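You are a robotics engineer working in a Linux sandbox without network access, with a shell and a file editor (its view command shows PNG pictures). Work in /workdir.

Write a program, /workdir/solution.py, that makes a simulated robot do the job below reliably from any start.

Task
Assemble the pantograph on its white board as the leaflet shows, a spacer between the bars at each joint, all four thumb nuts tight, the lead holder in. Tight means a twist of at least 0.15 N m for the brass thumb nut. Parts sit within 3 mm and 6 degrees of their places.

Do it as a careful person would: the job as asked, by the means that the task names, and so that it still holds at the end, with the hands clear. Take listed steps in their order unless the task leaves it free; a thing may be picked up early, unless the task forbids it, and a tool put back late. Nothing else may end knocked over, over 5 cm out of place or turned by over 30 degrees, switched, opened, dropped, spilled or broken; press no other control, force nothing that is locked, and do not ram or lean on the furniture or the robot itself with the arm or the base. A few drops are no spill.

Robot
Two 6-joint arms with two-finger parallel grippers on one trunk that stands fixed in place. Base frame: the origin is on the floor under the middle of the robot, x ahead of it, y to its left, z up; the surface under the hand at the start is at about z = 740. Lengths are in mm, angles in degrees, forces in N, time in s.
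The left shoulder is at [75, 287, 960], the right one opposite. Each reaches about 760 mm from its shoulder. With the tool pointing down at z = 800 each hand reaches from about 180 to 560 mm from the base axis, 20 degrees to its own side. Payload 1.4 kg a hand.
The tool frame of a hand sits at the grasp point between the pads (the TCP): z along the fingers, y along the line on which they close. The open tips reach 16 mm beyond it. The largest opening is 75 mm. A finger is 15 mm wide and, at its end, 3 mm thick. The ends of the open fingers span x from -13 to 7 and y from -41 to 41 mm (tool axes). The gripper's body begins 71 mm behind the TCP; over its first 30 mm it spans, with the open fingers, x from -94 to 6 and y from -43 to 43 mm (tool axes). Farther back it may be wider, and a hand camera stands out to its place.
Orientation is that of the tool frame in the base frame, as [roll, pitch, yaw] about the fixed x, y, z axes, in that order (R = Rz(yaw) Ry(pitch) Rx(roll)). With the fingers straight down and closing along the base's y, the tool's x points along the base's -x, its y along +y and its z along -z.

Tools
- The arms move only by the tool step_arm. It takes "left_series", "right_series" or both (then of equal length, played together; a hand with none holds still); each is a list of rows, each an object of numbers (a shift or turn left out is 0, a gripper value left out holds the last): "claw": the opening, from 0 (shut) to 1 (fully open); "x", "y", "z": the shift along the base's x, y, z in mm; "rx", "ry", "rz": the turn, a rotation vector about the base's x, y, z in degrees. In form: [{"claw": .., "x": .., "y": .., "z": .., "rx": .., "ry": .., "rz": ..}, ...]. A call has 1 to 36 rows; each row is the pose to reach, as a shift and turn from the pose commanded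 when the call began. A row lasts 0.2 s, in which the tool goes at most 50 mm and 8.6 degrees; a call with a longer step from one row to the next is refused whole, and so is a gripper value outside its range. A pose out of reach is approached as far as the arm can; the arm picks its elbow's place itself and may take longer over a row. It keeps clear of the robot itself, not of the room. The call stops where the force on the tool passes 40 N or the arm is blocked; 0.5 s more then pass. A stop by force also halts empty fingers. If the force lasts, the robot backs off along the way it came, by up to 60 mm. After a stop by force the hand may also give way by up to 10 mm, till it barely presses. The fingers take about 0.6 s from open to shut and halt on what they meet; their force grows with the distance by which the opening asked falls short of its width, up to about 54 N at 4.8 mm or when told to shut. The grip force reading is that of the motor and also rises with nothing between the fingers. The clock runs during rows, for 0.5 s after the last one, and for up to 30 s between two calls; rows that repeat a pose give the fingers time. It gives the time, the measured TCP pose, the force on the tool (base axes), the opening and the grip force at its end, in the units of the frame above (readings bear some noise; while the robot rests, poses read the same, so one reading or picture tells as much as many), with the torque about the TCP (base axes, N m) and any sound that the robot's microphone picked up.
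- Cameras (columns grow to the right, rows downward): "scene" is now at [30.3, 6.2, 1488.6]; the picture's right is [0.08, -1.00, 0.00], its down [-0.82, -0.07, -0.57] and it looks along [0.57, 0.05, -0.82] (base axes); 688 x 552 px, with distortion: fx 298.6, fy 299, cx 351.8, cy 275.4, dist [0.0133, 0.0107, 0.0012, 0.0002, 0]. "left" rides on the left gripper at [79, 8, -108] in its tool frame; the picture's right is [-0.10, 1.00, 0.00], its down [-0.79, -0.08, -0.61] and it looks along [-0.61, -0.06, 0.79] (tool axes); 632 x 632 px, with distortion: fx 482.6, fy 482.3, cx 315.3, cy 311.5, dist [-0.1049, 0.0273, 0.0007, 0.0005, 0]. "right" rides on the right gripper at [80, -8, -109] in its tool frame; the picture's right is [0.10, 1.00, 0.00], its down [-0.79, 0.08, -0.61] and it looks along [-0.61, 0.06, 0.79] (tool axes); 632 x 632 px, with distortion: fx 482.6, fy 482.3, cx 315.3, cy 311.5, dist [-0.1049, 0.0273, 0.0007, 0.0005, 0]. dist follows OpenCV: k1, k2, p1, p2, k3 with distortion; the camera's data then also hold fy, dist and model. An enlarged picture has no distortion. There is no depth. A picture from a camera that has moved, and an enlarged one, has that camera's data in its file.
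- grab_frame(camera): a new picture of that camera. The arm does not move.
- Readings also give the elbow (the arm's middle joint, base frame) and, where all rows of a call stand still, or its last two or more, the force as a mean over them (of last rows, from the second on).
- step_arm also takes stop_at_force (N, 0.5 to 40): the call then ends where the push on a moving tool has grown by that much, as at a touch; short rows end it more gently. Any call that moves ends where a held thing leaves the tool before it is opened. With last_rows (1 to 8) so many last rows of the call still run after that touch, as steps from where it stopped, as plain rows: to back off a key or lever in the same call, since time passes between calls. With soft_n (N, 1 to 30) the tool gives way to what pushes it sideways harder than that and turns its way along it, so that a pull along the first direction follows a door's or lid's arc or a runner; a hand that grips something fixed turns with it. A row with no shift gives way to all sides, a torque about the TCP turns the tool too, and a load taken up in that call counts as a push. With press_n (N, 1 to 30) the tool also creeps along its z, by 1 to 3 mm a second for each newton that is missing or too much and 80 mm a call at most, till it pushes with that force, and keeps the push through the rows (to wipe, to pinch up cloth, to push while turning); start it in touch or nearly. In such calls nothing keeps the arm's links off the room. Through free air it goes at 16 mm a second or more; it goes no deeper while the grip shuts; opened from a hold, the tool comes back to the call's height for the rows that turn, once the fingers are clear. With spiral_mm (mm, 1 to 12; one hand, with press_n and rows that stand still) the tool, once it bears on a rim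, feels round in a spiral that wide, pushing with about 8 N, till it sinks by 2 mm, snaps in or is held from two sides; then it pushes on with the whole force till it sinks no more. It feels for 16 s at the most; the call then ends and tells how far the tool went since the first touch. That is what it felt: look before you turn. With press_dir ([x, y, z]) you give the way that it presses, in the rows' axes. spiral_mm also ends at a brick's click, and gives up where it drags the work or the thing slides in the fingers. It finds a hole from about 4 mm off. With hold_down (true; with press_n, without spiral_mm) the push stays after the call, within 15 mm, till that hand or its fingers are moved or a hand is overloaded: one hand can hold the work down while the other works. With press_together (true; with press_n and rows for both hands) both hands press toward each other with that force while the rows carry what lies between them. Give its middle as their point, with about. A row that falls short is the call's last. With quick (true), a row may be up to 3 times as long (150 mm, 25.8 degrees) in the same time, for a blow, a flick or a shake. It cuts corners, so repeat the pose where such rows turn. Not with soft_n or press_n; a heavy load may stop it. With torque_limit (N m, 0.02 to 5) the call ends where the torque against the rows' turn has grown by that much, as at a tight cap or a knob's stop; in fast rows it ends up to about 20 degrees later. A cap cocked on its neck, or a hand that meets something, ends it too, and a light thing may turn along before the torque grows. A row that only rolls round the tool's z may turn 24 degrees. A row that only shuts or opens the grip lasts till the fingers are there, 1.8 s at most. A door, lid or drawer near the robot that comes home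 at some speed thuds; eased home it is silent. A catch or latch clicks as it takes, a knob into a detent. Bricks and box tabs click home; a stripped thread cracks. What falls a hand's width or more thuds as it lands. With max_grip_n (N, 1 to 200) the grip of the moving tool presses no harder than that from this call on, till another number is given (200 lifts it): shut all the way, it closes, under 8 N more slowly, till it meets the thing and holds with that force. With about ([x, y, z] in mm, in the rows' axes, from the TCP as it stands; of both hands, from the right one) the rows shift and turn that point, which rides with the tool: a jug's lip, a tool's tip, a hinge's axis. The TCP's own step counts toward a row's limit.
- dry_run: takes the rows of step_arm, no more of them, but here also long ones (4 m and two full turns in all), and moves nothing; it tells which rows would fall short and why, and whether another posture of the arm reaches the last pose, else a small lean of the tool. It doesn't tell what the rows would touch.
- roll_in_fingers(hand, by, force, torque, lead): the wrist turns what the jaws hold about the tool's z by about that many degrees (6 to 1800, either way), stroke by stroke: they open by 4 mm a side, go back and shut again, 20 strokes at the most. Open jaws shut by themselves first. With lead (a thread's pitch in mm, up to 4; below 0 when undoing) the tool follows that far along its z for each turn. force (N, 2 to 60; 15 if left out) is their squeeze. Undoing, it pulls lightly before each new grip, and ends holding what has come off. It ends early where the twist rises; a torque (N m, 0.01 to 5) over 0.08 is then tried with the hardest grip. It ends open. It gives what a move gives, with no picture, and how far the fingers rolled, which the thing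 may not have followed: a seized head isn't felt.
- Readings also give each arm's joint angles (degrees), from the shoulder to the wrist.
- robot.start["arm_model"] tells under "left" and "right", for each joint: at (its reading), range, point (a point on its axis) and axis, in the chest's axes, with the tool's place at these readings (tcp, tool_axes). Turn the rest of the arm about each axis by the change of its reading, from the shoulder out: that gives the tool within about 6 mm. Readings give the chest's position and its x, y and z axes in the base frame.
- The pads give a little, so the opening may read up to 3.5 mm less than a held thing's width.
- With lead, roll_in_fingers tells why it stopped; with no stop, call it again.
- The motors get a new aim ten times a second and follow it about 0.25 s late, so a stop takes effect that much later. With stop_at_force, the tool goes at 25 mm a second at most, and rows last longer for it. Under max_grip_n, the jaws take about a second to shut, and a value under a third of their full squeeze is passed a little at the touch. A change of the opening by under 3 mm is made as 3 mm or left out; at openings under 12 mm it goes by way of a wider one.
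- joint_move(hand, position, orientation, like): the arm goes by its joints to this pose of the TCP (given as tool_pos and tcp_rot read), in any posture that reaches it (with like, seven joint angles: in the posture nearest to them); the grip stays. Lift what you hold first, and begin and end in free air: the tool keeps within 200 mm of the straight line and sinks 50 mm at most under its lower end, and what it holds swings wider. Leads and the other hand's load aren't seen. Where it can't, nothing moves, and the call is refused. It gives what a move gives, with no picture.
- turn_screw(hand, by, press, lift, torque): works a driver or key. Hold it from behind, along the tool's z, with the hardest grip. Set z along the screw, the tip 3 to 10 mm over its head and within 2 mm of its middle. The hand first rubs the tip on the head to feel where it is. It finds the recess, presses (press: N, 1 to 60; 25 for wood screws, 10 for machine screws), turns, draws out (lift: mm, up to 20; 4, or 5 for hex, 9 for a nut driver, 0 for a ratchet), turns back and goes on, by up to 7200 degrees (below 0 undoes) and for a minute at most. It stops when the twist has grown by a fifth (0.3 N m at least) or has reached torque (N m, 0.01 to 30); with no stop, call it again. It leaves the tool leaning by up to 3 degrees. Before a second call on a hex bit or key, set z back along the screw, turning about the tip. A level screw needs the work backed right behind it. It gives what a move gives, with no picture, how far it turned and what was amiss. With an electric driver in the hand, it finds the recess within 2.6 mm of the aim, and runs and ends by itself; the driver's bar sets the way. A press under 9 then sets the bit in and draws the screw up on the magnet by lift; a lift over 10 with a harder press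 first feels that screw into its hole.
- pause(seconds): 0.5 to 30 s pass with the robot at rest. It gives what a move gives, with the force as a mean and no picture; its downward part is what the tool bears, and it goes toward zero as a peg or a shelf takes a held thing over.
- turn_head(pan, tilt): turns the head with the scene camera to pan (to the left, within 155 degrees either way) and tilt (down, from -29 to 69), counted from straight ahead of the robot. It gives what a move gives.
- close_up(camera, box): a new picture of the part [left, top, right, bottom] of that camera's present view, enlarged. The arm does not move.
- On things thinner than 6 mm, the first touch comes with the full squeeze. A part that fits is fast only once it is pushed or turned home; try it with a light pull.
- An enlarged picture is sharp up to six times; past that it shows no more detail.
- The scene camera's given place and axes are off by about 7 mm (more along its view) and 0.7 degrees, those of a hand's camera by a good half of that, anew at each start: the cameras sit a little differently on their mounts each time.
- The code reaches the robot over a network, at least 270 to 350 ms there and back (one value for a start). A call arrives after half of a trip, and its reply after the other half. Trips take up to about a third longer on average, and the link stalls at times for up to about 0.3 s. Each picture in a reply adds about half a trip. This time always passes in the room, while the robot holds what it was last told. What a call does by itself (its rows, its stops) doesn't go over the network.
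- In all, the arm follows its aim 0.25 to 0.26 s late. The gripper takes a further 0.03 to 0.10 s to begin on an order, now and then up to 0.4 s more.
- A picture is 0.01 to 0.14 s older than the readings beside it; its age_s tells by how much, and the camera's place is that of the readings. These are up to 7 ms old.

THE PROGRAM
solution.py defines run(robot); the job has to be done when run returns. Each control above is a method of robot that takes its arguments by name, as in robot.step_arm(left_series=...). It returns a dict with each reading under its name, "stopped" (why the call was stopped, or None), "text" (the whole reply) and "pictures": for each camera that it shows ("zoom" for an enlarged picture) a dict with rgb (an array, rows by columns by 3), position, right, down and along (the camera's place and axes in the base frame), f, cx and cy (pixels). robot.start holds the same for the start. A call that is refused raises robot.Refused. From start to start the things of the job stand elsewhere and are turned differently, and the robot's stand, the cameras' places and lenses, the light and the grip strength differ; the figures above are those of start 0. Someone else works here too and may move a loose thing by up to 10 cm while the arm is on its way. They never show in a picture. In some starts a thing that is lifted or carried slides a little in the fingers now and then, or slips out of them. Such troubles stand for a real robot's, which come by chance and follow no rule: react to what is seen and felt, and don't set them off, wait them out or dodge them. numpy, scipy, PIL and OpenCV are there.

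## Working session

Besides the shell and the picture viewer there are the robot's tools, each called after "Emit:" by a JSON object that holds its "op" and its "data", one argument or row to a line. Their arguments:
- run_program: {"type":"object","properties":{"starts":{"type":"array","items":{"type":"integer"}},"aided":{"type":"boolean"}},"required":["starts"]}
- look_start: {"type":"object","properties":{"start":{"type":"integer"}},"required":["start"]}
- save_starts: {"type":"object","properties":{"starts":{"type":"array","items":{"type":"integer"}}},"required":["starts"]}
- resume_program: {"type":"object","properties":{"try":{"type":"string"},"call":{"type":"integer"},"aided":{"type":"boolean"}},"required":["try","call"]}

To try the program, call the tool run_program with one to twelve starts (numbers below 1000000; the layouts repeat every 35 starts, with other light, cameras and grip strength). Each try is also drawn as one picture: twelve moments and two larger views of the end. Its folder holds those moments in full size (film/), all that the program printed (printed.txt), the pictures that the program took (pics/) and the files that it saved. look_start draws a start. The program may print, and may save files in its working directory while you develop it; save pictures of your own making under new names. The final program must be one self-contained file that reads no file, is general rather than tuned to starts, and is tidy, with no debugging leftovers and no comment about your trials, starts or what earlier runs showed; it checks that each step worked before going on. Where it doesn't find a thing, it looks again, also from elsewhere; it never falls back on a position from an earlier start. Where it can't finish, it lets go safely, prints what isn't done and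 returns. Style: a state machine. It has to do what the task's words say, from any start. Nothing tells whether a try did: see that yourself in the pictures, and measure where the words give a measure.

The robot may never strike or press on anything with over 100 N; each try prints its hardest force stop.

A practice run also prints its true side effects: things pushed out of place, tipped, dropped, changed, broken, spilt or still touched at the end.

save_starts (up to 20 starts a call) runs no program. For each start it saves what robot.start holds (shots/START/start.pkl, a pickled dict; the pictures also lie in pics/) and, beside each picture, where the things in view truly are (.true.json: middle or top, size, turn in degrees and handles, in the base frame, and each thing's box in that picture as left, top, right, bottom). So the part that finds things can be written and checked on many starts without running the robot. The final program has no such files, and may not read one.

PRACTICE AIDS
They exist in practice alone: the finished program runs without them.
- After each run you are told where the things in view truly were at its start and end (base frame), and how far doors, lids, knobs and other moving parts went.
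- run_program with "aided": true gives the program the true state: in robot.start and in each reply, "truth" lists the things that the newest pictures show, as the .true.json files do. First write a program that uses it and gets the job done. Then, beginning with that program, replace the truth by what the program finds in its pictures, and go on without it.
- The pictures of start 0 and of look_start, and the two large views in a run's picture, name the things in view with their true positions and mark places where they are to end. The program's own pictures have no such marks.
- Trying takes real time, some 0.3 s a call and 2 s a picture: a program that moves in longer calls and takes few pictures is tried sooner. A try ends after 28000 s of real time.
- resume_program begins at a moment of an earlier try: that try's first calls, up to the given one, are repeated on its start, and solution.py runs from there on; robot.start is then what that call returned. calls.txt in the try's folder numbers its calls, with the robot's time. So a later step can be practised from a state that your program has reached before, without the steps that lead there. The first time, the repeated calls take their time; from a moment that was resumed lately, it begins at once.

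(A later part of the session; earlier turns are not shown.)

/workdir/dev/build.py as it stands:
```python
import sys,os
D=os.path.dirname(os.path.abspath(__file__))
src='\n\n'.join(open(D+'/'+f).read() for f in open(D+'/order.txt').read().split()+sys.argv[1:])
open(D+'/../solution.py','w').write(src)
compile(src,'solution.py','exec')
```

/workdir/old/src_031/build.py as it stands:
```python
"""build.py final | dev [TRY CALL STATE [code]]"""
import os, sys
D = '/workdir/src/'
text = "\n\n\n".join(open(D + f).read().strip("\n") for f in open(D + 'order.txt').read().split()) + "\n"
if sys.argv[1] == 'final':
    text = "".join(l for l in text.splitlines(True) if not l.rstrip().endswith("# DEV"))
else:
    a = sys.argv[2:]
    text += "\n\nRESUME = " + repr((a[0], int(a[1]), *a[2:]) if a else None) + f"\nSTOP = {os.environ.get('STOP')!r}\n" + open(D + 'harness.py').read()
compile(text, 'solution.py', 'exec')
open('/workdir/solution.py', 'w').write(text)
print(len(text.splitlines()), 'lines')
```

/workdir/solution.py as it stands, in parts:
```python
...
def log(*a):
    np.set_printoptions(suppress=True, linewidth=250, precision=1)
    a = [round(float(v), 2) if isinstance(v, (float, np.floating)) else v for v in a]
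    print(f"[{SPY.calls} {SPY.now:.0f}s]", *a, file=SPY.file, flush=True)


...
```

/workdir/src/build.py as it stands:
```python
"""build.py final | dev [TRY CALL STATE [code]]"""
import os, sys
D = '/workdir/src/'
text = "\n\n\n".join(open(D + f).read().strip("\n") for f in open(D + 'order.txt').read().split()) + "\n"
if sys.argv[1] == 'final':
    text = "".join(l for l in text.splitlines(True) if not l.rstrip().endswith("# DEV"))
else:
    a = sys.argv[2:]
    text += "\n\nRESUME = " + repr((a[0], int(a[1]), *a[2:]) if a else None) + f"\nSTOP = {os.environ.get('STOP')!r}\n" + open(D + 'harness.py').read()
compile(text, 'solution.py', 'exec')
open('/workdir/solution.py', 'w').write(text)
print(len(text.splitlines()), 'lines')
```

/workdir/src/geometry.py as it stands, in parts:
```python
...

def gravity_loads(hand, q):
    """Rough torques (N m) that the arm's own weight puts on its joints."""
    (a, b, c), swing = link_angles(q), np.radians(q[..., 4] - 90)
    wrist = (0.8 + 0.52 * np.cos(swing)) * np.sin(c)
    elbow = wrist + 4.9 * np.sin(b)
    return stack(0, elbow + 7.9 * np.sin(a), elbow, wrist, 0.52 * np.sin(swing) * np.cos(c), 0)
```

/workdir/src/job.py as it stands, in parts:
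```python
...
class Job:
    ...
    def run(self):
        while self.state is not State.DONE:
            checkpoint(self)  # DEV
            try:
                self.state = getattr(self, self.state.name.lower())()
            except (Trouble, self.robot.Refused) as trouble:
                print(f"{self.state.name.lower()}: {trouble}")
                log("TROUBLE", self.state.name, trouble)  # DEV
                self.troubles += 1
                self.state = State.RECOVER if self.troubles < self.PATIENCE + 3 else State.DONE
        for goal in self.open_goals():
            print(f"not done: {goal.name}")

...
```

```bash
cd /workdir; cat src/camera.py src/parts.py
```

```text
# ---------------------------------------------------------------- pictures

@dataclass(eq=False)
class View:
    """A picture with its lens, the pose of its camera and what may be in the way in it."""
    rgb: np.ndarray
    camera: np.ndarray
    focal: np.ndarray
    centre: np.ndarray
    dist: np.ndarray
    covers: tuple = ()
    source: "View" = None

    @classmethod
    def of(cls, picture):
        u, _, v = np.linalg.svd(np.column_stack([picture["right"], picture["down"], picture["along"]]))
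        return cls(np.asarray(picture["rgb"]), pose(u @ v, picture["position"]),
                   stack(picture["f"], picture.get("fy", picture["f"])), stack(picture["cx"], picture["cy"]),
                   np.asarray(picture.get("dist", np.zeros(5)), float))

    @property
    def eye(self):
        return self.camera[:3, 3]

    @property
    def size(self):
        return np.array(self.rgb.shape[1::-1])

    def tone(self):
        return np.log(cv2.GaussianBlur(self.rgb.astype(np.float32), (0, 0), 0.6) + 40.0)

    def project(self, points):
        """The pixels of points; those behind the camera come to lie far outside the picture."""
        x, y, z = np.moveaxis(apply(inv(self.camera), points), -1, 0).astype(np.float32)
        x, y = np.where(z > 30, x / np.maximum(z, 30), 9), y / np.maximum(z, 30)
        if self.dist.any():
            (k1, k2, p1, p2, _), r2 = self.dist.tolist(), np.minimum(x * x + y * y, 2.5)
            gain = 1 + (k1 + k2 * r2) * r2 + 2 * (p1 * y + p2 * x)
            x, y = x * gain + p2 * r2, y * gain + p1 * r2
        return np.stack([x * self.focal[0] + self.centre[0], y * self.focal[1] + self.centre[1]], -1)

    def scale(self, point):
        """Pixels to the millimetre at a point."""
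        return self.focal[0] / max(apply(inv(self.camera), point)[2], 20.0)

    def frames(self, pixels, border=4):
        (u, v), (width, height) = np.moveaxis(pixels, -1, 0), self.size - 1 - border
        return (u > border) & (v > border) & (u < width) & (v < height)

    def shows(self, points, border=4):
        inside = self.frames(self.project(points), border)
        return inside if self.source is None else inside & self.source.shows(points, border)

    def crop(self, point, span, scale):
        """The picture of a span round a point that a camera turned toward it would take."""
        along = unit(point - self.eye)
        right = unit(np.cross(self.camera[:3, 1], along))
        camera = pose(np.column_stack([right, np.cross(along, right), along]), self.eye)
        count, distance = int(span * scale), norm(point - self.eye)
        steps = (np.arange(count) - (count - 1) / 2) / scale
        pixels = self.project(apply(camera, stack(steps[None], steps[:, None], distance)))
        rgb = cv2.GaussianBlur(self.rgb, (0, 0), max(0.4 * self.scale(point) / scale - 0.2, 0.1))
        return View(sample(rgb, pixels), camera, np.full(2, scale * distance), np.full(2, (count - 1) / 2),
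                    np.zeros(5), self.covers, self)


def sample(image, pixels):
    """The image's values at any array of pixels."""
    listed = np.asarray(pixels, np.float32).reshape(-1, 2)
    padded = np.r_[listed, np.zeros((-len(listed) % 1024 or 1024, 2), np.float32)].reshape(-1, 1024, 2)
    values = cv2.remap(image, padded[..., 0], padded[..., 1], cv2.INTER_LINEAR, borderMode=cv2.BORDER_REPLICATE)
    return values.reshape(padded.size // 2, -1)[:len(listed)].reshape(pixels.shape[:-1] + image.shape[2:])


def take_picture(robot, camera, lens=None, point=None, span=None):
    """A new picture; given a point and the camera's whole view as lens, enlarged to a span round it."""
    if point is None:
        return View.of(robot.grab_frame(camera=camera)["pictures"][camera])
    half = np.clip(span * lens.scale(point) / lens.size[0], 1 / 6, 0.99) * lens.size / 2
    centre = np.clip(lens.project(point), half, lens.size - half)
    box = [int(round(v)) for v in (*(centre - half), *(centre + half))]
    return View.of(robot.close_up(camera=camera, box=box)["pictures"]["zoom"])


# ---------------------------------------------------------------- fitting edges

INDEPENDENT_POINTS = 30


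def visible_edges(view, bodies, covers=(), spacing=4.0):
    """The bodies' edge points that the view shows, with their tangents and ways out."""
    found = []
    for body in bodies:
        stride = int(np.clip(spacing / view.scale(body.pose[:3, 3]) / Shape.STEP, 1, 24))
        points, tangents, outward = body.shape.outline(apply(inv(body.pose), view.eye), stride)
        edges = np.stack([apply(body.pose, points), tangents @ body.pose[:3, :3].T, outward @ body.pose[:3, :3].T])
        found.append(edges[:, edges[0, :, 2] > body.floor])
    edges = np.concatenate(found, 1)
    edges = edges[:, view.shows(edges[0])]
    return edges[:, ~hidden(edges[0], view.eye, [*bodies, *covers, *view.covers])]


def edge_normals(view, points, tangents):
    pixels = view.project(points)
    return pixels, unit(view.project(points + 0.5 * tangents) - pixels)[..., ::-1] * [-1, 1]


def gradient_products(tone, blur):
    """The structure tensor of the colours, scaled so that a step reads about its height squared."""
    soft, gain = cv2.GaussianBlur(tone, (0, 0), blur), 2.5 * math.hypot(blur, 1.0) / 8
    gx, gy = cv2.Sobel(soft, cv2.CV_32F, 1, 0) * gain, cv2.Sobel(soft, cv2.CV_32F, 0, 1) * gain
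    return np.dstack([(gx * gx).mean(2), (gx * gy).mean(2), (gy * gy).mean(2)])


def edge_strength(products, normals):
    """Between 0 and 1: how clearly edges with those normals run there."""
    (xx, xy, yy), (nx, ny) = np.moveaxis(products, -1, 0), np.moveaxis(normals.astype(np.float32), -1, 0)
    across = np.maximum(xx * nx * nx + 2 * xy * nx * ny + yy * ny * ny, 0)
    height, share = np.sqrt(across), across / (xx + yy + 1e-5)
    return height / (height + 0.08) * share * share * share


def nearest_edges(view, pixels, normals, reach):
    """For each point the offset along its normal to the likeliest edge, and that edge's height."""
    steps = np.arange(-reach - 2, reach + 3.0)
    line, along = pixels[:, None] + steps[:, None] * normals[:, None], normals[:, None, ::-1] * [1, -1]
    profile = np.mean([sample(view.tone, line + k * along) for k in range(-2, 3)], 0)
    slope = np.sqrt(((profile[:, 2:] - profile[:, :-2]) ** 2).mean(2))
    before, middle, after = slope[:, :-2], slope[:, 1:-1], slope[:, 2:]
    height = middle * ((middle >= before) & (middle > after))
    best = np.arange(len(pixels)), (height / (height + 0.1) * np.exp(-0.7 * (steps[2:-2] / reach) ** 2)).argmax(1)
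    shift = 0.5 * (before[best] - after[best]) / (before[best] - 2 * middle[best] + after[best] - 1e-9)
    return steps[2:-2][best[1]] + np.clip(shift, -0.5, 0.5), height[best]


@dataclass
class Fit:
    motion: np.ndarray
    vector: np.ndarray
    covariance: np.ndarray
    support: float
    count: int


def fit_edges(shots, frame, sigma, start=np.zeros(6), reaches=(8, 6, 4, 3, 2, 2), covers=()):
    """Moves bodies together till their edges lie on those in the pictures.

    A shot is a view and the bodies in it; sigma is the expected size of the motion along and
    about the axes of the frame. The support is the share of edge points that found an edge.
    """
    vector, prior = np.array(start, float), np.diag(np.asarray(sigma, float) ** -2)
    for reach in reaches:
        motion = twist(frame, vector)
        nudges, rows = twist(frame, vector + 0.05 * np.eye(6)) @ inv(motion), []
        for view, bodies in shots:
            points, tangents, _ = visible_edges(view, moved(bodies, motion), covers)
            pixels, normals = edge_normals(view, points, tangents)
            slopes = ((view.project(apply(nudges, points)) - pixels) * normals).sum(-1) / 0.05
            rows.append(np.column_stack([*slopes, *nearest_edges(view, pixels, normals, reach)]))
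        J, miss, height = np.split(np.concatenate(rows), [6, 7], 1)
        if len(J) < 10:
            return Fit(motion, vector, np.linalg.inv(prior), 0.0, len(J))
        step, trust = np.zeros((6, 1)), min(1.0, INDEPENDENT_POINTS / len(J))
        for tolerance in np.geomspace(reach * 0.6, max(0.6, reach * 0.25), 5):
            weight = trust * height ** 2 / (height ** 2 + 0.04 ** 2) / (1 + ((miss - J @ step) / tolerance) ** 2) ** 2
            information = J.T @ (J * weight) + prior
            step = np.linalg.solve(information, J.T @ (weight * miss) - prior @ vector[:, None])
        vector = vector + step[:, 0]
    support = float(np.mean((np.abs(miss - J @ step) < 0.6 * reaches[-1]) & (height > 0.025)))
    return Fit(twist(frame, vector), vector, np.linalg.inv(information), support, len(J))


def search_edges(view, bodies, frame, vectors, blur, covers=()):
    """The edge strength that the bodies gather under trial motions; a few edge points weed out the poor ones first."""
    points, tangents, _ = visible_edges(view, bodies, covers)
    products, motions, left = gradient_products(view.tone, blur), twist(frame, vectors), np.arange(len(vectors))
    for count in (48, 200):
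        scores, some = np.zeros(len(vectors)), np.linspace(0, len(points) - 1, min(len(points), count)).astype(int)
        for batch in np.array_split(left, len(left) * count // 30000 + 1) if len(points) >= 10 else ():
            trial = apply(motions[batch], points[some])
            pixels, normals = edge_normals(view, trial, apply(pose(motions[batch, :3, :3]), tangents[some]))
            scores[batch] = (edge_strength(sample(products, pixels), normals) * view.frames(pixels)).mean(1)
        left = np.argsort(-scores)[:len(vectors) // 15 + 100]
    return scores


def align(shots, frame, sigma, vectors, blur=2.0, tries=2, covers=(), **options):
    """The best fit from the most promising of the trial motions."""
    scores = sum(search_edges(view, bodies, frame, vectors, blur, covers) for view, bodies in shots)
    steps, fits = [np.diff(np.unique(values)).min(initial=np.inf) for values in vectors.T], []
    for _ in range(min(tries, len(vectors))):
        start = vectors[scores.argmax()]
        fits.append(fit_edges(shots, frame, sigma, start, covers=covers, **options))
        scores[(np.abs(vectors - start) < 1.5 * np.array(steps)).all(1)] = -1.0
    return max(fits, key=lambda fit: fit.support)
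# ---------------------------------------------------------------- the kit

TABLE, MAT_TOP, BOARD_TOP = 740.0, 749.0, 756.0
SPOTS = {"anchor": (-83, 122), "tracer": (-83, 0), "pencil": (-83, -122), "left": (7, 61), "right": (7, -61), "top": (97, 0)}
POCKETS = ("tracer", "pencil", "left", "right", "top")
LINK = math.dist(SPOTS["left"], SPOTS["top"])
POCKET_DEPTH, STUD_TIP, SLEEVE_TIP = 6.0, 41.0, 35.0


def board_shape():
    """The board's edges, its pockets and its anchor pin; the origin is in the middle of its top."""
    shape = Shape().box([-125, -148, -16], [125, 148, 0], foot=False)
    shape.solids = []
    for spot, out in itertools.product(POCKETS, (EX, EY, -EX, -EY)):
        centre, along = stack(*SPOTS[spot], 0), np.cross(EZ, out)
        shape.line(centre + out * 11.4 - along * 10, centre + out * 11.4 + along * 10)
        for depth, half in ((1.0, 8.0), (POCKET_DEPTH, 5.5)):
            middle = centre + out * 10.4 - EZ * depth
            shape.line(middle - along * half, middle + along * half, EZ, -out, mode=CONCAVE)
    at = SPOTS["anchor"]
    shape.ring(14, 2, at=at).ring(9, 12, at=at).rod(9, 5, 12, at).rod(3, 14, 28, at).ring(2, 30, at=at)
    return shape.drum(14, 0, 2, at).drum(9, 2, 12, at).drum(3, 12, 30, at)


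def slab_shape():
    """The bulk of the board, with a slight rise on each pocket so that nothing is laid there."""
    shape = Shape().block([-125, -148, -16], [125, 148, 0])
    for x, y in map(SPOTS.get, POCKETS):
        shape.block([x - 12, y - 12, -1], [x + 12, y + 12, 0.3])
    return shape


def mat_shape():
    return Shape().box([-150, -130, -9], [150, 130, 0], foot=False)


def rack_shape():
    return Shape().box([-44, -116, 0], [-36, 116, 12], foot=False).box([36, -116, 0], [44, 116, 12], foot=False)


def stands_shape():
    """The holder's stand and the spacers' pedestals on the mat of small parts."""
    shape = Shape().box([102.5, -35, 0], [132.5, -5, 41], foot=False)
    for y in (90, 35, -20, -75):
        shape.drum(6.5, 0, 8, (-25, y))
    return shape


def leaflet_shape():
    """The leaflet, leaning back from its lower edge at the origin."""
    corners = np.array([[0, -210, 8], [0, 210, 8], [150, 210, 268], [150, -210, 268]])
    shape = Shape().hull(np.r_[corners, corners * [1, 1, 0]])
    for a, b in zip(corners, np.roll(corners, 1, 0)):
        shape.line(a, b, -EX)
    return shape


def pivot_shape():
    shape = Shape().box([-10, -10, 0], [10, 10, 18], 0.9).ring(3, 18, mode=CONCAVE)
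    return shape.rod(3, 19, 45.5).ring(2, 47).drum(3, 18, 47)


def socket_shape():
    shape = Shape().box([-10, -10, 0], [10, 10, 28], 0.3).ring(7, 28, mode=CONCAVE)
    return shape.rod(7, 28.5, 39).ring(6, 41).drum(7, 28, 41)


def spacer_shape():
    shape = Shape().ring(10, 4).ring(10, 0, up=-1).ring(3.3, 4, out=0).ring(3.3, 0, up=-1, out=0)
    return shape.rod(10, 0.5, 3.5).drum(10, 0, 4)


def nut_shape():
    shape = Shape().ring(12.3, 13).ring(12.3, 4, up=-1).ring(3.3, 13, out=0).ring(3.3, 0, up=-1, out=0)
    return shape.ring(7, 0, up=-1, out=0).rod(12.3, 4.5, 12.5).drum(12.3, 4, 13).drum(7, 0, 4)


def bar_shape(half, eyelets):
    """A bar along x; an eyelet is its place and its inner and outer radius."""
    shape = Shape().box([-half, -11, 0], [half, 11, 6], 0.3)
    for x, inner, outer in eyelets:
        shape.ring(inner, 6, out=0, at=(x, 0)).ring(outer, 6, out=0, at=(x, 0))
    return shape


def holder_shape():
    shape = Shape().rod(4, 8, 37).rod(6, 39, 97).ring(6, 38, up=-1).ring(6, 62, up=0).ring(4.2, 100)
    return shape.drum(1, 0, 6).drum(4, 6, 38).drum(6, 38, 100)


BOARD, SLAB, MAT, RACK, STANDS, LEAFLET = (
    board_shape(), slab_shape(), mat_shape(), rack_shape(), stands_shape(), leaflet_shape())
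PLATFORM = Body(Shape().block([-100, -425, TABLE], [172, 425, 900]), pose())
HOLDER_IN_STAND = flat(117.5, -20, 4)
```

```bash
cd /workdir; cat src/kinds.py src/arm.py
```

```text
# ---------------------------------------------------------------- the gripper and the kinds of parts

FINGER_NEAR, FINGER_FAR, FINGER_TIP, FULL_OPENING = 5.5, -4.5, 16.0, 75.0
FINGER_SLICES = ((FINGER_TIP, FINGER_FAR, 2.6), (-10.3, -27.0, 7.3), (-35.0, -52.0, 16.5), (-54.0, -96.0, 26.0))
PITCHES = (-32, -24, -12, 0, 10, 20, 28, 35, 40, 44, 48, 52)
ROUND, SQUARE, ANY_LEAN = range(0, 360, 20), range(0, 360, 90), (0, -90, 90)
PLAY, NUT_WIDTH, PADS = 12.0, 25.0, 11 * EZ


@functools.lru_cache
def finger_solids(gap):
    """Both fingers, slice by slice from their tips, and the body that they ride on."""
    shape = Shape()
    for slices, side in itertools.product(zip(FINGER_SLICES, FINGER_SLICES[1:]), (1, -1)):
        shape.hull([[x, side * (gap / 2 + y), z] for z, far, thick in slices for x in (FINGER_NEAR, far) for y in (0, thick)])
    half = max(gap / 2 + 27, 46)
    return shape.block([-97, -half, -92], [7, half, -54])


@functools.lru_cache
def gripper_points(gap):
    """Points on the wrist, on the body with the camera, and on the fingertips, each with the reach it stands for."""
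    solids = finger_solids(gap).solids
    wrist = Shape().block([-96, -30, -150], [-14, 30, -92]).block([-125, -50, -275], [0, 50, -145])
    camera = Shape().block([0, -14, -127], [80, 14, -111])
    camera.hull([[x, y, z] for x, z in ((70, -115), (88, -101), (102, -119), (84, -133)) for y in (-21, 21)])
    groups = (wrist.solids, 22.0, 15), (solids[2:] + camera.solids, 8.0, 5), (solids[:2], 3.0, 1)
    return [(np.concatenate([solid.skin(spacing) for solid in group]), reach) for group, spacing, reach in groups]


def finger_outline(gap):
    """The edges of the fingertips as the hand's own camera sees them."""
    shape = Shape()
    for side in (1, -1):
        points = [[FINGER_NEAR, side * (gap / 2 + y), z] for z, y in ((13.7, 3.0), (-10.3, 7.3), (-19.3, 10.7))]
        tip = [[FINGER_NEAR, side * (gap / 2 + y), 15.95] for y in (1.55, 2.05)]
        for a, b in [*zip(points, points[1:]), *[tip] * 8]:
            shape.line(a, b, EX)
    return shape


@dataclass(eq=False)
class Grasp:
    """A way to hold a part: the tool's pose in its frame, and its width between the fingers.

    The fingers may come askew by an angle about the vertical; the part then turns as they shut.
    """
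    tool: np.ndarray
    width: float
    cost: float
    skew: float = 0.0

    def at(self, T):
        """The tool's pose to take a part that lies at a pose."""
        return skewed(T @ self.tool, self.skew)


def skewed(tools, angle):
    return twist(pose(p=apply(tools, PADS)), stack(0, 0, 0, 0, 0, angle)) @ tools


def grasps(width, anchor, rolls, leans=(0,), depth=5.0, floor=-np.inf, cost=0.0):
    """Grasps with an anchor point a depth up between the fingertips; from above, these stay over a floor."""
    found = []
    for roll, lean, pitch in itertools.product(rolls, leans, PITCHES):
        R = tool_rot(roll, lean + pitch)
        T = pose(R, anchor - R @ [0.5, 0, FINGER_TIP - depth])
        lowest = apply(T, stack([FINGER_NEAR, FINGER_FAR], 0, FINGER_TIP))[:, 2].min()
        found.append(Grasp(raised(T, 0.0 if lean else max(0.0, floor - lowest)), width, cost))
    return found


def end_grasps(length, cost):
    """Grasps of a lying block by its foot and its tip."""
    middle, holds = stack(0, 0, length / 2), grasps(length, np.zeros(3), (0, 180), cost=cost)
    return [replace(hold, tool=pose(turn(2, roll) @ turn(0, 90), middle) @ hold.tool) for roll in SQUARE for hold in holds]


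def attitudes(yaws, tilts, rolls=(0,)):
    yaw, lean, roll = combinations(yaws, tilts, rolls).T
    return turn(2, yaw) @ turn(1, lean) @ turn(2, roll)


@dataclass(eq=False)
class Kind:
    """A kind of part.

    Its colour is the least and greatest brightness and the redness and blueness, as logarithms against
    the mats' grey, of the block between the two corners. It rests level or leans in the given attitudes,
    and looks the same after each of so many turns about its z.
    """
    name: str
    shape: Shape
    colour: tuple
    corners: tuple
    turns: int
    level: np.ndarray
    leaning: np.ndarray
    candidates: list = field(repr=False)

    def __post_init__(self):
        self.centre, self.size = np.mean(self.corners, 0), np.ptp(self.corners, axis=0)
        self.core = self.centre + self.size * grid((0.3, 0.1), (0.3, 0.3), (0.3, 0.3))
        self.reach = np.abs(self.shape.skin - self.centre).max(0)
        self.span = 2 * norm(self.shape.skin - self.centre).max()
        self.long = self.size[0] > 100
        self.ends = stack([-1, 1], 0, 0) * max(self.reach[0] - 12, 0)
        leans = np.unique(np.round(tilt(self.level)))
        self.rests = attitudes([0], leans, range(0, 360, 90 if self.turns > 2 else 360))

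    def grasps(self):
        """Those candidates in which the gripper touches the part only with its pads."""
        def clear(grasp):
            points = np.concatenate([points for points, _ in gripper_points(grasp.width + 2)[1:]])
            return all(solid.depth(apply(grasp.tool, points)).min() > 0.5 for solid in self.shape.solids)
        return list(filter(clear, self.candidates))

    def likeness(self, rgb, grey):
        """Between 0 and 1: how well each pixel fits its colour."""
        darkest, brightest, red, blue = self.colour
        level = np.log((rgb + 8.0) / (grey + 8.0))
        tint = np.hypot(level[..., 0] - level[..., 1] - red, level[..., 2] - level[..., 1] - blue)
        shade = level.max(-1) - np.clip(level.max(-1), darkest, brightest)
        return np.exp(-0.5 * (tint / (0.09 + 0.22 * math.hypot(red, blue))) ** 2 - 0.5 * (shade / 0.12) ** 2).astype(np.float32)


def block_kind(name, shape, colour, height, neck):
    level = np.r_[attitudes(range(0, 90, 10), [0]), attitudes(range(0, 360, 10), [90])]
    leaning = attitudes(range(0, 360, 15), (26, 42, 58, 72), (0, 22, 45, 68))
    by_block = grasps(20, stack(0, 0, height - 6), SQUARE, ANY_LEAN, floor=9.0, cost=0.1)
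    by_ends = end_grasps(shape.skin[:, 2].max(), cost=1.5)
    return Kind(name, shape, colour, ([-10, -10, 0], [10, 10, height]), 4, level, leaning, by_block + neck + by_ends)


def pivot_kind(name, colour):
    by_stud = grasps(6, stack(0, 0, 31), ROUND, depth=8.0) + grasps(6, stack(0, 0, 40), ROUND, (-90, 90), cost=0.5)
    return block_kind(name, pivot_shape(), colour, 18, by_stud)


def bar_kind(name, colour, half, turns, eyelets):
    places = np.arange(-4, 5) * (half - 22) / 4
    holds = [grasps(22, stack(x, 0, 3), (0, 180), floor=floor, cost=cost + (x / 110) ** 2)
             for x in places for floor, cost in ((-3.0, 0.0), (0.6, 0.3))]
    level = attitudes(np.arange(0, 360 / turns, 2.5), [0])
    leaning = attitudes(np.arange(0, 360 / turns, 4), (-21, -14, -7, 7, 14, 21))
    return Kind(name, bar_shape(half, eyelets), colour, ([-half, -11, 4], [half, 11, 6]), turns, level, leaning, sum(holds, []))


def eyelets(*places):
    return [(x * LINK, 3.3, 5.5) for x in places]


BLACK = pivot_kind("black pivot", (-3.0, -0.7, 0.0, 0.02))
RED = pivot_kind("red tracer pivot", (-1.3, 0.4, 0.95, -0.06))
GREEN = block_kind("green pencil socket", socket_shape(), (-1.5, -0.2, -0.5, -0.35), 28,
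                   grasps(14, stack(0, 0, 35), ROUND, floor=29.5, cost=0.1))
BROWN = bar_kind("long brown bar", (-1.4, -0.35, 0.29, -0.2), 121.7, 2, eyelets(-1, -1 / 3, 0, 1 / 3, 1))
BLUE = bar_kind("long blue bar", (-1.0, 0.3, -0.4, 0.45), 121.7, 1, eyelets(-1, -1 / 3, 0, 1 / 3) + [(LINK, 7.3, 9.5)])
PALE = bar_kind("short pale bar", (-0.5, 0.5, 0.2, -0.35), 67.4, 2, eyelets(-0.5, 0.5))
SPACER = Kind("spacer", spacer_shape(), (0.1, 1.0, 0.0, -0.02), ([-10, -10, 2], [10, 10, 4]), 18,
              attitudes([0], [0]), attitudes(range(0, 360, 30), (15, 32, 50, 70)),
              grasps(20, stack(0, 0, 2), ROUND, depth=5.5, floor=-3.5) + grasps(20, stack(0, 0, 2), ROUND, floor=0.4, cost=6.0))
NUT = Kind("thumb nut", nut_shape(), (-0.8, 0.6, 0.2, -0.74), ([-12, -12, 4], [12, 12, 13]), 18,
           np.r_[attitudes([0], (0, 180)), attitudes(range(0, 360, 15), [90])], attitudes(range(0, 360, 30), (22, 45, 135, 158)),
           grasps(NUT_WIDTH, stack(0, 0, 8.5), ROUND, (0, -90, 90, 180), floor=3.0))
HOLDER = Kind("lead holder", holder_shape(), (-0.9, 0.4, 0.67, -0.6), ([-6, -6, 62], [6, 6, 100]), 18,
              attitudes(range(0, 360, 5), [90]), attitudes(range(0, 360, 6), (72, 82, 98, 108)),
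              grasps(12, stack(0, 0, 72), ROUND, ANY_LEAN, cost=0.2) + grasps(12, stack(0, 0, 72), ROUND, depth=9.0))


@dataclass(eq=False)
class Goal:
    """A place on the board. A part engages a depth above its seat and is let go a drop above it, after a press that deep."""
    kind: Kind
    name: str
    seat: np.ndarray
    depth: float
    drop: float = 0.0
    press: float = 2.0


def in_pocket(kind, spot):
    return Goal(kind, f"{kind.name} in the {spot} pocket", flat(*SPOTS[spot], -POCKET_DEPTH), POCKET_DEPTH)


def between(kind, a, b, height):
    ends = np.array([SPOTS[a], SPOTS[b]])
    seat = flat(*ends.mean(0), height, heading(ends[1] - ends[0]))
    return Goal(kind, f"{kind.name} from {a} to {b}", seat, STUD_TIP - height)


def on_stud(kind, spot, height, drop):
    return Goal(kind, f"{kind.name} on the {spot} joint", flat(*SPOTS[spot], height), STUD_TIP - height, drop)


JOINTS = ("top", "left", "right", "tracer")
STEPS = (
    [in_pocket(GREEN, "pencil"), in_pocket(RED, "tracer"), *(in_pocket(BLACK, spot) for spot in JOINTS[:3])],
    [between(BROWN, "anchor", "top", 12.0), between(PALE, "tracer", "right", 12.0)],
    [on_stud(SPACER, spot, 18.0, 8.0) for spot in JOINTS],
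    [between(PALE, "left", "tracer", 22.0), between(BLUE, "top", "pencil", 22.0)],
    [on_stud(NUT, spot, 28.0, 6.0) for spot in JOINTS],
    [Goal(HOLDER, "lead holder in the socket", flat(*SPOTS["pencil"], SLEEVE_TIP - 38), 38.0, press=8.0)])
GOALS = sum(STEPS, [])
KINDS = (BLUE, BROWN, PALE, HOLDER, GREEN, RED, NUT, BLACK, SPACER)
# ---------------------------------------------------------------- the arms

# How an arm differs from its readings: its base's pose, its joints' zeros, their sag under load, its tool's pose.
ERROR_MEAN = np.r_[0, 0, 0, 0, -1.4, 0, np.zeros(6), 0, 0.04, 0.1, 0.2, 0.2, 0, np.zeros(6)]
ERROR_SIGMA = np.r_[9, 9, 5, 0.7, 0.7, 1, 1, 1.5, 1.5, 3, 3, 4, 1e-3, 0.04, 0.1, 0.3, 0.4, 1e-3, 1, 1, 1, 0.4, 0.4, 0.4]
REPEATABILITY = np.diag([0.8, 0.8, 0.45, 0.14, 0.14, 0.14]) ** 2
ROW_TIME, MOST_ROWS, JOINT_SPEEDS = 0.2, 36, np.array([20.0, 14.0, 20.0, 20.0, 40.0, 40.0])
HEADROOM = 15.0


def eased(path, durations):
    """Rows along a path whose steps take at least those numbers of rows, easing in and out."""
    steps, marks = difference(path[1:], path[:-1]), np.r_[0, np.cumsum(durations + 1e-6)]
    count = math.ceil(marks[-1]) + (2 if marks[-1] > 2 else 0)
    pace = np.minimum(np.minimum(np.arange(1, count + 1), np.arange(count, 0, -1)), 3)
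    places = np.interp(marks[-1] * np.cumsum(pace) / pace.sum(), marks, np.arange(len(marks)))
    index = np.minimum(places.astype(int), len(steps) - 1)
    return displaced(path[index], steps[index] * (places - index)[:, None])


class Dropped(Trouble):
    """The part is no longer between the fingers."""


class Arm:
    """One arm. All poses given to it and by it are true ones; it learns how they differ from its readings."""

    def __init__(self, robot, hand):
        self.robot, self.hand, self.side = robot, hand, SIDE[hand]
        self.note(robot.start)
        self.aim, self.lens = self.read, View.of(robot.start["pictures"][hand])
        self.told_mount = self.mount = inv(self.read) @ self.lens.camera
        self.error, self.samples, self.load, self.parked = ERROR_MEAN, [], None, False

    # Its model.

    def ends(self, error):
        return twist(pose(p=ARM_BASE[self.hand]), error[:6]), twist(pose(), error[18:])

    def actual(self, q, error):
        base, tool = self.ends(error)
        return base @ forward(self.hand, q + error[6:12] + error[12:18] * gravity_loads(self.hand, q)) @ tool

    def joints(self, T):
        base, tool = self.ends(self.error)
        q = bent = inverse(self.hand, inv(base) @ T @ inv(tool)) - self.error[6:12]
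        for _ in range(2):
            q = bent - self.error[12:18] * gravity_loads(self.hand, q)
        return q

    def margin(self, T):
        """The least that it has to spare at a pose, in degrees of a joint or millimetres of reach."""
        q = self.joints(T)
        return np.minimum(np.minimum(q - JOINT_LOW, JOINT_HIGH - q).min(-1), stretch(JOINT_LOW[2]) - stretch(q[..., 2]))

    def bearing(self, point):
        return heading(point - ARM_BASE[self.hand])

    @property
    def pose(self):
        return self.actual(inverse(self.hand, self.read), self.error)

    @property
    def target(self):
        return self.actual(inverse(self.hand, self.aim), self.error)

    @property
    def carried(self):
        return Body(self.load.shape, self.pose @ self.load.pose)

    def learn(self, measured, covariance):
        """Adds a measurement of its present pose to the calibration and solves that anew."""
        self.samples.append((inverse(self.hand, self.read), measured, np.linalg.cholesky(np.linalg.inv(covariance + REPEATABILITY))))
        q, true, weights = map(np.array, zip(*self.samples))
        prior = np.diag(ERROR_SIGMA ** -2.0)
        for _ in range(3):
            trials = np.array([self.actual(q, self.error + nudge) for nudge in np.r_[0.01 * np.eye(len(prior)), prior[:1] * 0]])
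            misses = np.einsum("kni,nij->knj", difference(true, trials), weights)
            misses = (misses / np.sqrt(1 + (len(q) > 4) * norm(misses[-1])[:, None] ** 2 / 30)).reshape(len(misses), -1)
            J = (misses[-1] - misses[:-1]).T / 0.01
            self.error = self.error + np.linalg.solve(J.T @ J + prior, J.T @ misses[-1] - prior @ (self.error - ERROR_MEAN))

    # Its motions.

    def note(self, reply):
        roll, pitch, yaw = reply[self.hand + "_tcp_rot"]
        self.read = pose(turn(2, yaw) @ turn(1, pitch) @ turn(0, roll), reply[self.hand + "_tool_pos"])
        self.gap = reply[self.hand + "_finger_gap"]

    def play(self, poses, gap=None, **options):
        """Runs poses as rows, with one opening or one for each. Returns whether a torque limit ended them."""
        reads = forward(self.hand, feasible(self.joints(np.array(poses))))
        claws = [{} if g is None else {"claw": min(g / FULL_OPENING, 1.0)} for g in np.broadcast_to(gap, len(reads))]
        pending, longest = list(zip(reads, claws)), np.array([45.0, 8.3]) * (3 if options.get("quick") else 1)
        self.parked = False
        while pending:
            rows, last = [], self.aim
            while pending and len(rows) < MOST_ROWS:
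                change, claw = difference(pending[0][0], last), pending[0][1]
                count = math.ceil(max(norm(change.reshape(2, 3)) / longest))
                last = displaced(last, change / count) if count > 1 else pending.pop(0)[0]
                rows.append(dict(zip(("x", "y", "z", "rx", "ry", "rz"), difference(last, self.aim).tolist()), **claw))
            reply = self.robot.step_arm(**{self.hand + "_series": rows}, **options)
            self.note(reply)
            stopped = reply["stopped"]
            self.aim = self.read if stopped or "out of reach" in reply["text"] else last
            if stopped and "torque" in stopped:
                return True
            if stopped and "left the tool" in stopped:
                self.load = None
                raise Dropped("the part slipped out of the fingers")
            if stopped:
                raise Trouble(f"the {self.hand} arm was stopped: {stopped}")
        return False

    def follow(self, path, speed, gap=None):
        """Goes along a path at up to that many millimetres a second."""
        shifts, turns = norm(difference(path[1:], path[:-1]).reshape(-1, 2, 3)).T
        self.play([*eased(path, np.max([shifts / (ROW_TIME * speed), turns / 7.0, self.paces(path) / 2], 0)), path[-1]], gap)

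    def paces(self, path):
        """How many rows each step of a path takes if no joint is to turn faster than it can follow closely."""
        by_joints = (np.abs(np.diff(self.joints(path), axis=0)) / (ROW_TIME * JOINT_SPEEDS)).max(1)
        return np.maximum(by_joints, norm(difference(path[1:], path[:-1])[:, 3:]) / 8.0)

    def move(self, T, speed=70.0):
        self.follow(displaced(self.target, np.linspace(np.zeros(6), difference(T, self.target), 9)), speed)

    def lift(self, height, speed=70.0):
        self.move(raised(self.target, height), speed)

    def grip(self, gap):
        self.play([self.target], gap)

    def relax(self):
        """Takes back a downward push, so that the hand does not drop when it lets go."""
        self.lift(max(self.pose[2, 3] - self.target[2, 3], 0.0))

    def settle(self, T, tolerance):
        """Goes to a pose and corrects its aim till it is within a tolerance of it."""
        self.move(T)
        for _ in range(3):
            miss = difference(self.pose, T)
            if norm(miss[:2]) < tolerance and -2.0 < miss[2] < 1.2:
                break
            log("   settle", miss)  # DEV
            self.play([displaced(self.target, -0.7 * np.clip(miss, -3, 3))] * 2)

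    def approach(self, T):
        """Comes to a pose from above and from its left, so that friction and backlash always act alike."""
        above = raised(T, max(self.target[2, 3] - T[2, 3], 3.5))
        beside = shifted(above, turn(2, self.bearing(T[:3, 3])) @ EY * 4.0)
        descent = np.array([above, T])
        self.play([beside, beside, above, *eased(descent, (above - T)[2:3, 3] / 12.0), T])

    def above(self, poses, relief, gap, margin=HEADROOM):
        """The poses, raised as far as it takes for the gripper and its load to clear the relief by a margin."""
        points = [points for points, _ in gripper_points(round(max(self.gap, gap or 0)))]
        points += [apply(self.load.pose, self.load.shape.skin)] if self.load else []
        return raised(poses, np.maximum(margin - relief.clearance(poses, np.concatenate(points), 20), 0))

    def travel(self, T, relief, gap=None, margin=HEADROOM):
        """Goes by its joints to a pose or above it, and higher on the way, where it follows its aim less closely."""
        path = self.actual(np.linspace(self.joints(self.target), feasible(self.joints(T)), 50), self.error)
        path[:, 2, 3] = np.linspace(path[0, 2, 3], path[-1, 2, 3], 50)
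        way = np.r_[0, np.cumsum(norm(difference(path[1:], path[:-1]) * [1, 1, 0, 2, 2, 2]))]
        margins = margin + np.minimum(0.4 * np.minimum(way, way[-1] - way), 20)
        for _ in range(2):
            heights = self.above(path, relief, gap, margins)[:, 2, 3]
            path[:, 2, 3] = np.minimum(np.maximum.accumulate(heights), np.maximum.accumulate(heights[::-1])[::-1])
            path = self.actual(feasible(self.joints(path)), self.error)
        self.follow(np.r_[self.target[None], path], 150.0, gap)

    def park(self, relief):
        """Goes out to its own side, clear of the other arm and of the head's view."""
        if not self.parked:
            self.travel(pose(tool_rot(62 * self.side, 10), [180, 525 * self.side, 975]), relief)
            self.parked = True

    # Its camera.

    def look(self, point=None, span=None):
        """A picture from the hand's camera, enlarged to a span round a point if one is given."""
        self.lens.camera = self.pose @ self.mount
        view = take_picture(self.robot, self.hand, self.lens, point, span)
        self.read = view.camera @ inv(self.told_mount)
        view.camera, view.covers = self.pose @ self.mount, [Body(finger_solids(round(self.gap)), self.pose, 1.0)]
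        return view

    def find_mount(self):
        """Measures where the camera sits from its view of the fingertips at two openings."""
        shots = []
        for gap in (FULL_OPENING, 20.0):
            self.play([self.target] * 4, gap)
            view = self.look(apply(self.pose, [5, 0, 3]), gap + 50)
            view.camera, view.covers = self.told_mount, ()
            shots.append((view, [Body(finger_outline(self.gap), pose())]))
        fit = align(shots, pose(self.told_mount[:3, :3], [FINGER_NEAR, 0, 10]), [5, 5, 5, 0.4, 0.4, 0.4],
                    grid((9, 0.5), (9, 0.5), (9, 2.25), 0, 0, 0), 2.5)
        log(self.hand, "mount", fit.vector, fit.support, fit.count)  # DEV
        for k, (view, bodies) in enumerate(shots):  # DEV
            overlay(view, moved(bodies, fit.motion), name=f"mount{k}")  # DEV
        if fit.support < 0.5:
            raise Trouble(f"the {self.hand} fingertips are not to be seen")
        self.mount = inv(fit.motion) @ self.told_mount
```

```bash
cd /workdir; cat src/planner.py
```

```text
# ---------------------------------------------------------------- planning

STROKE_STEP = 4.0


def effort(arm, tools, widths, relief, lift=40.0, slack=0.0):
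    """How awkward each tool pose is for an arm that opens and shuts on a width there; infinite where it can't.

    The arm has to reach the pose and a lift above it. The fingertips may lie a slack too deep,
    and the other margins shrink with it.
    """
    lean, roll = 180 - tilt(tools), np.abs(tools[..., 2, 1])
    cost = 0.7 * (lean / 45) ** 2 + ((lean - 44).clip(0) / 10) ** 2 + (roll / 0.3) ** 2
    widths = np.broadcast_to(widths, lean.shape)
    able = (lean < 58) & (roll < 0.62 + 0.06 * slack) & (norm(tools[..., :3, 3] - ARM_BASE[arm.hand]) < 750)
    for height in (0.0, lift):
        margin = arm.margin(raised(tools[able], height))
        cost[able] += (0.5 if height else 3.0) * np.exp(-margin.clip(0) / 7)
        able[able] = margin > (0 if height else 3) - slack / 3
    for width in np.unique(widths[able]):
        wrist, body, tips = gripper_points(width + PLAY)
        both = np.r_[tips[0], gripper_points(width)[2][0]]
        for (points, reach), least, give in (((both, 1), 0.0, slack), (body, 2.5, slack / 3), (wrist, 5.0, slack / 3)):
            chosen = able & (widths == width)
            room = relief.clearance(tools[chosen], points, reach) - least
            cost[chosen] += 1.5 * np.exp(-room.clip(-1) / 3) if least else -0.8 * room.clip(-slack, 0)
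            able[chosen] = room > -give
        chosen = able & (widths == width)
        cost[chosen] += 1.5 * (relief.clearance(tools[chosen], both, 4) < -slack)
    return np.where(able, cost, np.inf)


def resting_places(scene, part, count):
    """Up to that many poses in which a part lies level and safe, spread evenly over the free surfaces."""
    kind, mats = part.kind, np.array([T[:2, 3] for T in scene.mats.values()])
    low = np.array([scene.front + 25, mats[:, 1].min() - 120, 0, 0])
    high = np.array([scene.leaflet[0, 3] - 30, mats[:, 1].max() + 120, 360, len(kind.rests)])
    x, y, yaw, rest = (low + (high - low) * Halton(4, scramble=False).random(12 * count)).T
    R = turn(2, yaw) @ kind.rests[rest.astype(int)]
    poses, skin = pose(R, stack(x, y, 0) - R @ kind.centre), kind.shape.skin[::3]
    ground, others = scene.ground(), Relief([other.body for other in scene.known(part)], 0.0)
    poses = raised(poses, -ground.clearance(poses, skin, 5))
    points, base = apply(poses, skin), apply(poses, kind.centre + grid(*((half, half / 3) for half in np.minimum(kind.reach, 30) + 4)))
    level = points[..., 2].min(1)
    safe = (ground.height(base).min(1) > level - 0.2) & (level < BOARD_TOP + 0.1) & (points[..., 0].min(1) > scene.front + 12)
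    return poses[safe & (others.clearance(poses, skin, 10) > 0)][:count]


class Route:
    """The cheapest way to take a part to its goal, if need be by laying it down to change the grasp or the arm.

    A daring route may begin with the fingers askew or against what the part lies on. Each failure
    with the part shuffles the costs of its grasps a little more, so that other ones get tried.
    """

    RELAY, GOOD = 4.0, 10.0

    def __init__(self, scene, arms, part, goal, daring):
        self.scene, self.arms, self.part, self.goal = scene, arms, part, goal
        self.skews, self.slack = ((0, 8, -8, 16, -16, 24, -24), 3.0) if daring else ((0,), 0.0)
        self.relief, self.grasps = scene.relief(part), part.kind.grasps
        self.places, self.onward, self.searches = np.zeros((0, 4, 4)), np.zeros(0), [250, 1000, 3000]
        whims = np.random.default_rng(part.failures).uniform(0, 0.4 * min(part.failures, 4), (len(arms), len(self.grasps)))
        self.extra = whims + [grasp.cost / 2 for grasp in self.grasps]
        self.holding = 1.5 * self.efforts(self.seats()).min(0)

    def seats(self):
        """The poses in which the part may be let go at its goal."""
        turns = self.part.kind.turns
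        return self.scene.board @ self.goal.seat @ flat(0, 0, self.goal.drop, np.arange(turns) * 360 / turns)

    def efforts(self, poses, skew=0.0, slack=0.0):
        """The effort by pose of the part, arm and grasp."""
        tools, widths = np.array([grasp.tool for grasp in self.grasps]), [grasp.width for grasp in self.grasps]
        table = []
        for chunk in np.array_split(poses, len(poses) // 40 + 1):
            placed = skewed(chunk[:, None] @ tools, skew) if skew else chunk[:, None] @ tools
            table.append(np.stack([effort(arm, placed, widths, self.relief, slack=slack) for arm in self.arms], 1))
        return np.concatenate(table) + self.extra + (skew / 16) ** 2

    def widen(self):
        """Takes more resting places into account."""
        self.places = resting_places(self.scene, self.part, self.searches.pop(0))
        table = self.efforts(self.places, slack=self.slack)
        for _ in range(3):
            self.onward = self.RELAY + (table + self.holding).min((1, 2))
            self.holding = np.minimum(self.holding, (table + self.onward[:, None, None]).min(0, initial=np.inf))

    def pick(self, search=True):
        """The cost of the way from where the part lies, and the arm and the grasp to begin it with."""
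        here = np.concatenate([self.efforts(self.part.pose[None], skew, self.slack) for skew in self.skews])
        while search and self.searches and np.isfinite(here).any():
            if (here + self.holding).min() < here.min() + self.GOOD * (4 - len(self.searches)):
                break
            self.widen()
        k, a, g = np.unravel_index((here + self.holding).argmin(), here.shape)
        return here[k, a, g] + self.holding[a, g], self.arms[a], replace(self.grasps[g], skew=self.skews[k])

    def allows(self, arm, tool, width):
        """Whether a grasp is still fair once the part's pose is known better."""
        return np.isfinite(effort(arm, tool[None], width, self.relief, slack=self.slack + 2.0)[0])

    def place(self, arm, width):
        """The pose to take the part to as the arm holds it, and whether that is its goal."""
        while True:
            seats, tool = self.seats(), inv(arm.load.pose)
            costs = np.r_[1.5 * effort(arm, seats @ tool, width, self.relief, slack=1.5),
                          effort(arm, self.places @ tool, width, self.relief, slack=3.0) + self.onward]
            if np.isfinite(costs).any():
                return np.r_[seats, self.places][costs.argmin()], costs.argmin() < len(seats)
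            if not self.searches:
                raise Trouble("there is no place for the part as it is held")
            self.widen()


def plan_strokes(scene, arms, nut, busy):
    """The arm and the tool poses, clockwise round a nut at steps of STROKE_STEP, that turn it soonest and most easily."""
    seated, relief, best = scene.board @ nut.goal.seat, scene.relief(nut), (0, None, None)
    for arm, grasp in itertools.product(arms, grasps(NUT_WIDTH, NUT.centre, [0], floor=(5.0, 7.0, 3.0)[nut.failures % 3])):
        tools = flat(*seated[:3, 3], arm.bearing(seated[:3, 3]) + np.arange(120, -121, -STROKE_STEP)) @ grasp.tool
        costs, paces = effort(arm, tools, grasp.width, relief, lift=8.0), arm.paces(tools)
        for first, last in itertools.combinations(np.flatnonzero(np.isfinite(costs) & (arm.margin(tools) > 5)), 2):
            rows = paces[first:last].sum()
            merit = (last - first) / (1.3 * rows + 22) * (1.2 if arm is busy else 1.0) / (3 + costs[first:last + 1].max())
            if merit > best[0] and last - first > 5 and rows < MOST_ROWS - 5:
                best = merit, arm, inv(seated) @ tools[first:last + 1]
    if best[1] is None:
        raise Trouble("neither arm can turn the nut")
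    return best[1:]
```

```bash
cd /workdir; python3 - <<'E'
p='src/job.py'; s=open(p).read()
s=s.replace("except (Trouble, self.robot.Refused) as trouble:","except (Trouble, self.robot.Refused, np.linalg.LinAlgError) as trouble:")
open(p,'w').write(s)
E
python3 src/build.py final; python3 - <<'E'
import ast,re,collections
src=open('/workdir/solution.py').read(); t=ast.parse(src)
names=collections.Counter(re.findall(r'[A-Za-z_]\w*',src))
defs=[]
for n in ast.walk(t):
    if isinstance(n,(ast.FunctionDef,ast.ClassDef)): defs.append(n.name)
    if isinstance(n,ast.Name) and isinstance(n.ctx,ast.Store): defs.append(n.id)
    if isinstance(n,ast.Attribute) and isinstance(n.ctx,ast.Store): defs.append(n.attr)
    if isinstance(n,ast.arg): defs.append(n.arg)
print('once:',sorted({d for d in defs if names[d]==1}))
# unused locals
for f in ast.walk(t):
    if isinstance(f,ast.FunctionDef):
        st={n.id for n in ast.walk(f) if isinstance(n,ast.Name) and isinstance(n.ctx,ast.Store)}|{a.arg for a in f.args.args}
        ld={n.id for n in ast.walk(f) if isinstance(n,ast.Name) and isinstance(n.ctx,ast.Load)}
        u=st-ld-{'_','self'}
        if u: print(f.name,u)
import builtins
g={}; exec(compile(src,'s','exec'),g)
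for f in ast.walk(t):
    if isinstance(f,ast.Name) and isinstance(f.ctx,ast.Load) and f.id not in g and not hasattr(builtins,f.id) and f.id not in defs: print('undefined',f.id,f.lineno)
print(max(map(len,src.splitlines())), sum(len(l)>130 for l in src.splitlines()))
for w in ('DEV','log(','overlay','open(','truth','versus'): print(w,[i+1 for i,l in enumerate(src.splitlines()) if w in l and 'np.log(' not in l])
E
head -5 runs/031_start22/calls.txt | cut -c1-300; tail -3 runs/031_start22/calls.txt | cut -c1-300; grep -n torque runs/031_start22/calls.txt | tail -5 | cut -c1-300; tail -5 runs/031_start22/printed.txt; ls runs/031_start22 | grep -v -e state_ -e ov_; df -h /workdir | tail -1
```

```text
1962 lines
once: ['__post_init__', 'carry', 'check', 'choose', 'fetch', 'finish', 'insert', 'lay_down', 'reach_nut', 'recover', 'run_down', 'seek', 'tighten']
gravity_loads {'hand'}
undefined trouble 1640
138 7
DEV []
log( []
overlay []
open( []
truth []
versus []
1 4.0 s step_arm
2 7.2 s step_arm
3 8.8 s turn_head
4 9.1 s grab_frame
5 10.4 s close_up
684 1511.7 s step_arm
685 1512.0 s close_up
686 1519.0 s step_arm
calls.txt
film
film.png
log.txt
pics
printed.txt
raw.txt
solution.py
/dev/vda        252G  7.9G   74G  10% /
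```

```bash
cd /workdir; sed -i 's/def gravity_loads(hand, q)/def gravity_loads(q)/' src/geometry.py; sed -i 's/gravity_loads(self.hand, q)/gravity_loads(q)/' src/arm.py; grep -n gravity_loads src/*.py; awk 'length>128 {print FILENAME": "FNR": "$0}' $(sed 's#^#src/#; s# # src/#g' src/order.txt) | grep -v DEV
```

```text
src/arm.py:42:        return base @ forward(self.hand, q + error[6:12] + error[12:18] * gravity_loads(q)) @ tool
src/arm.py:48:            q = bent - self.error[12:18] * gravity_loads(q)
src/geometry.py:172:def gravity_loads(q):
src/kinds.py: 165:            np.r_[attitudes([0], (0, 180)), attitudes(range(0, 360, 15), [90])], attitudes(range(0, 360, 30), (22, 45, 135, 158)),
src/scene.py: 95:         fit = align([(close, [Body(BOARD, guess), *mounted])], guess, [9, 9, 9, 1, 1, 2] if first else [9, 9, 0.1, 0.01, 0.01, 2],
src/scene.py: 114:             fit = align([(close, moved(bodies, rough))], rough @ guess, [5, 5, 0.1, 0.01, 0.01, 2], grid((6, 2), (6, 2), 0, 0, 0, (2, 1)))
src/scene.py: 237:             products, rim = gradient_products(np.log(rgb.astype(np.float32) + 40), 0.6), turn(2, np.arange(0, 360, 15))[:, :2, 0]
src/scene.py: 246:         middle = apply(settled(kind, pose(kind.level[:1], point - kind.level[0] @ kind.centre), view.eye, relief, 3.0)[0], kind.centre)
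src/scene.py: 247:         rough, exact = (Matcher(view, grey, kind, middle, scale, covers) for scale in (1.3, np.clip(view.scale(point), 1.8, 3.5)))
src/arm.py: 73:         self.samples.append((inverse(self.hand, self.read), measured, np.linalg.cholesky(np.linalg.inv(covariance + REPEATABILITY))))
src/planner.py: 43:     points, base = apply(poses, skin), apply(poses, kind.centre + grid(*((half, half / 3) for half in np.minimum(kind.reach, 30) + 4)))
src/sight.py: 30:         trials = pose(tool_rot(arm.bearing(point) + yaw, np.minimum(pitch + 2.5 * steps, 44)), point + 8 * steps[:, None] * inward)
src/sight.py: 66:     merits = np.minimum(shown / max(shown.max(), 1), 0.7) - 0.001 * (back + abs(aside)) - 0.003 * upright - (arm.margin(poses) < -2)
src/job.py: 30:     NUDGES = ((0, 0), (0, 0), (1.2, 0), (-1.2, 0), (0, 1), (0, -1), (2.3, 0), (-2.3, 0), (1.2, 1), (-1.2, -1), (1.2, -1), (-1.2, 1))
src/job.py: 167:         if route.relief.clearance(self.grasp.at(part.pose), *gripper_points(self.grasp.width)[2]) < 2.0 and part.kind.size[2] < 5:
```

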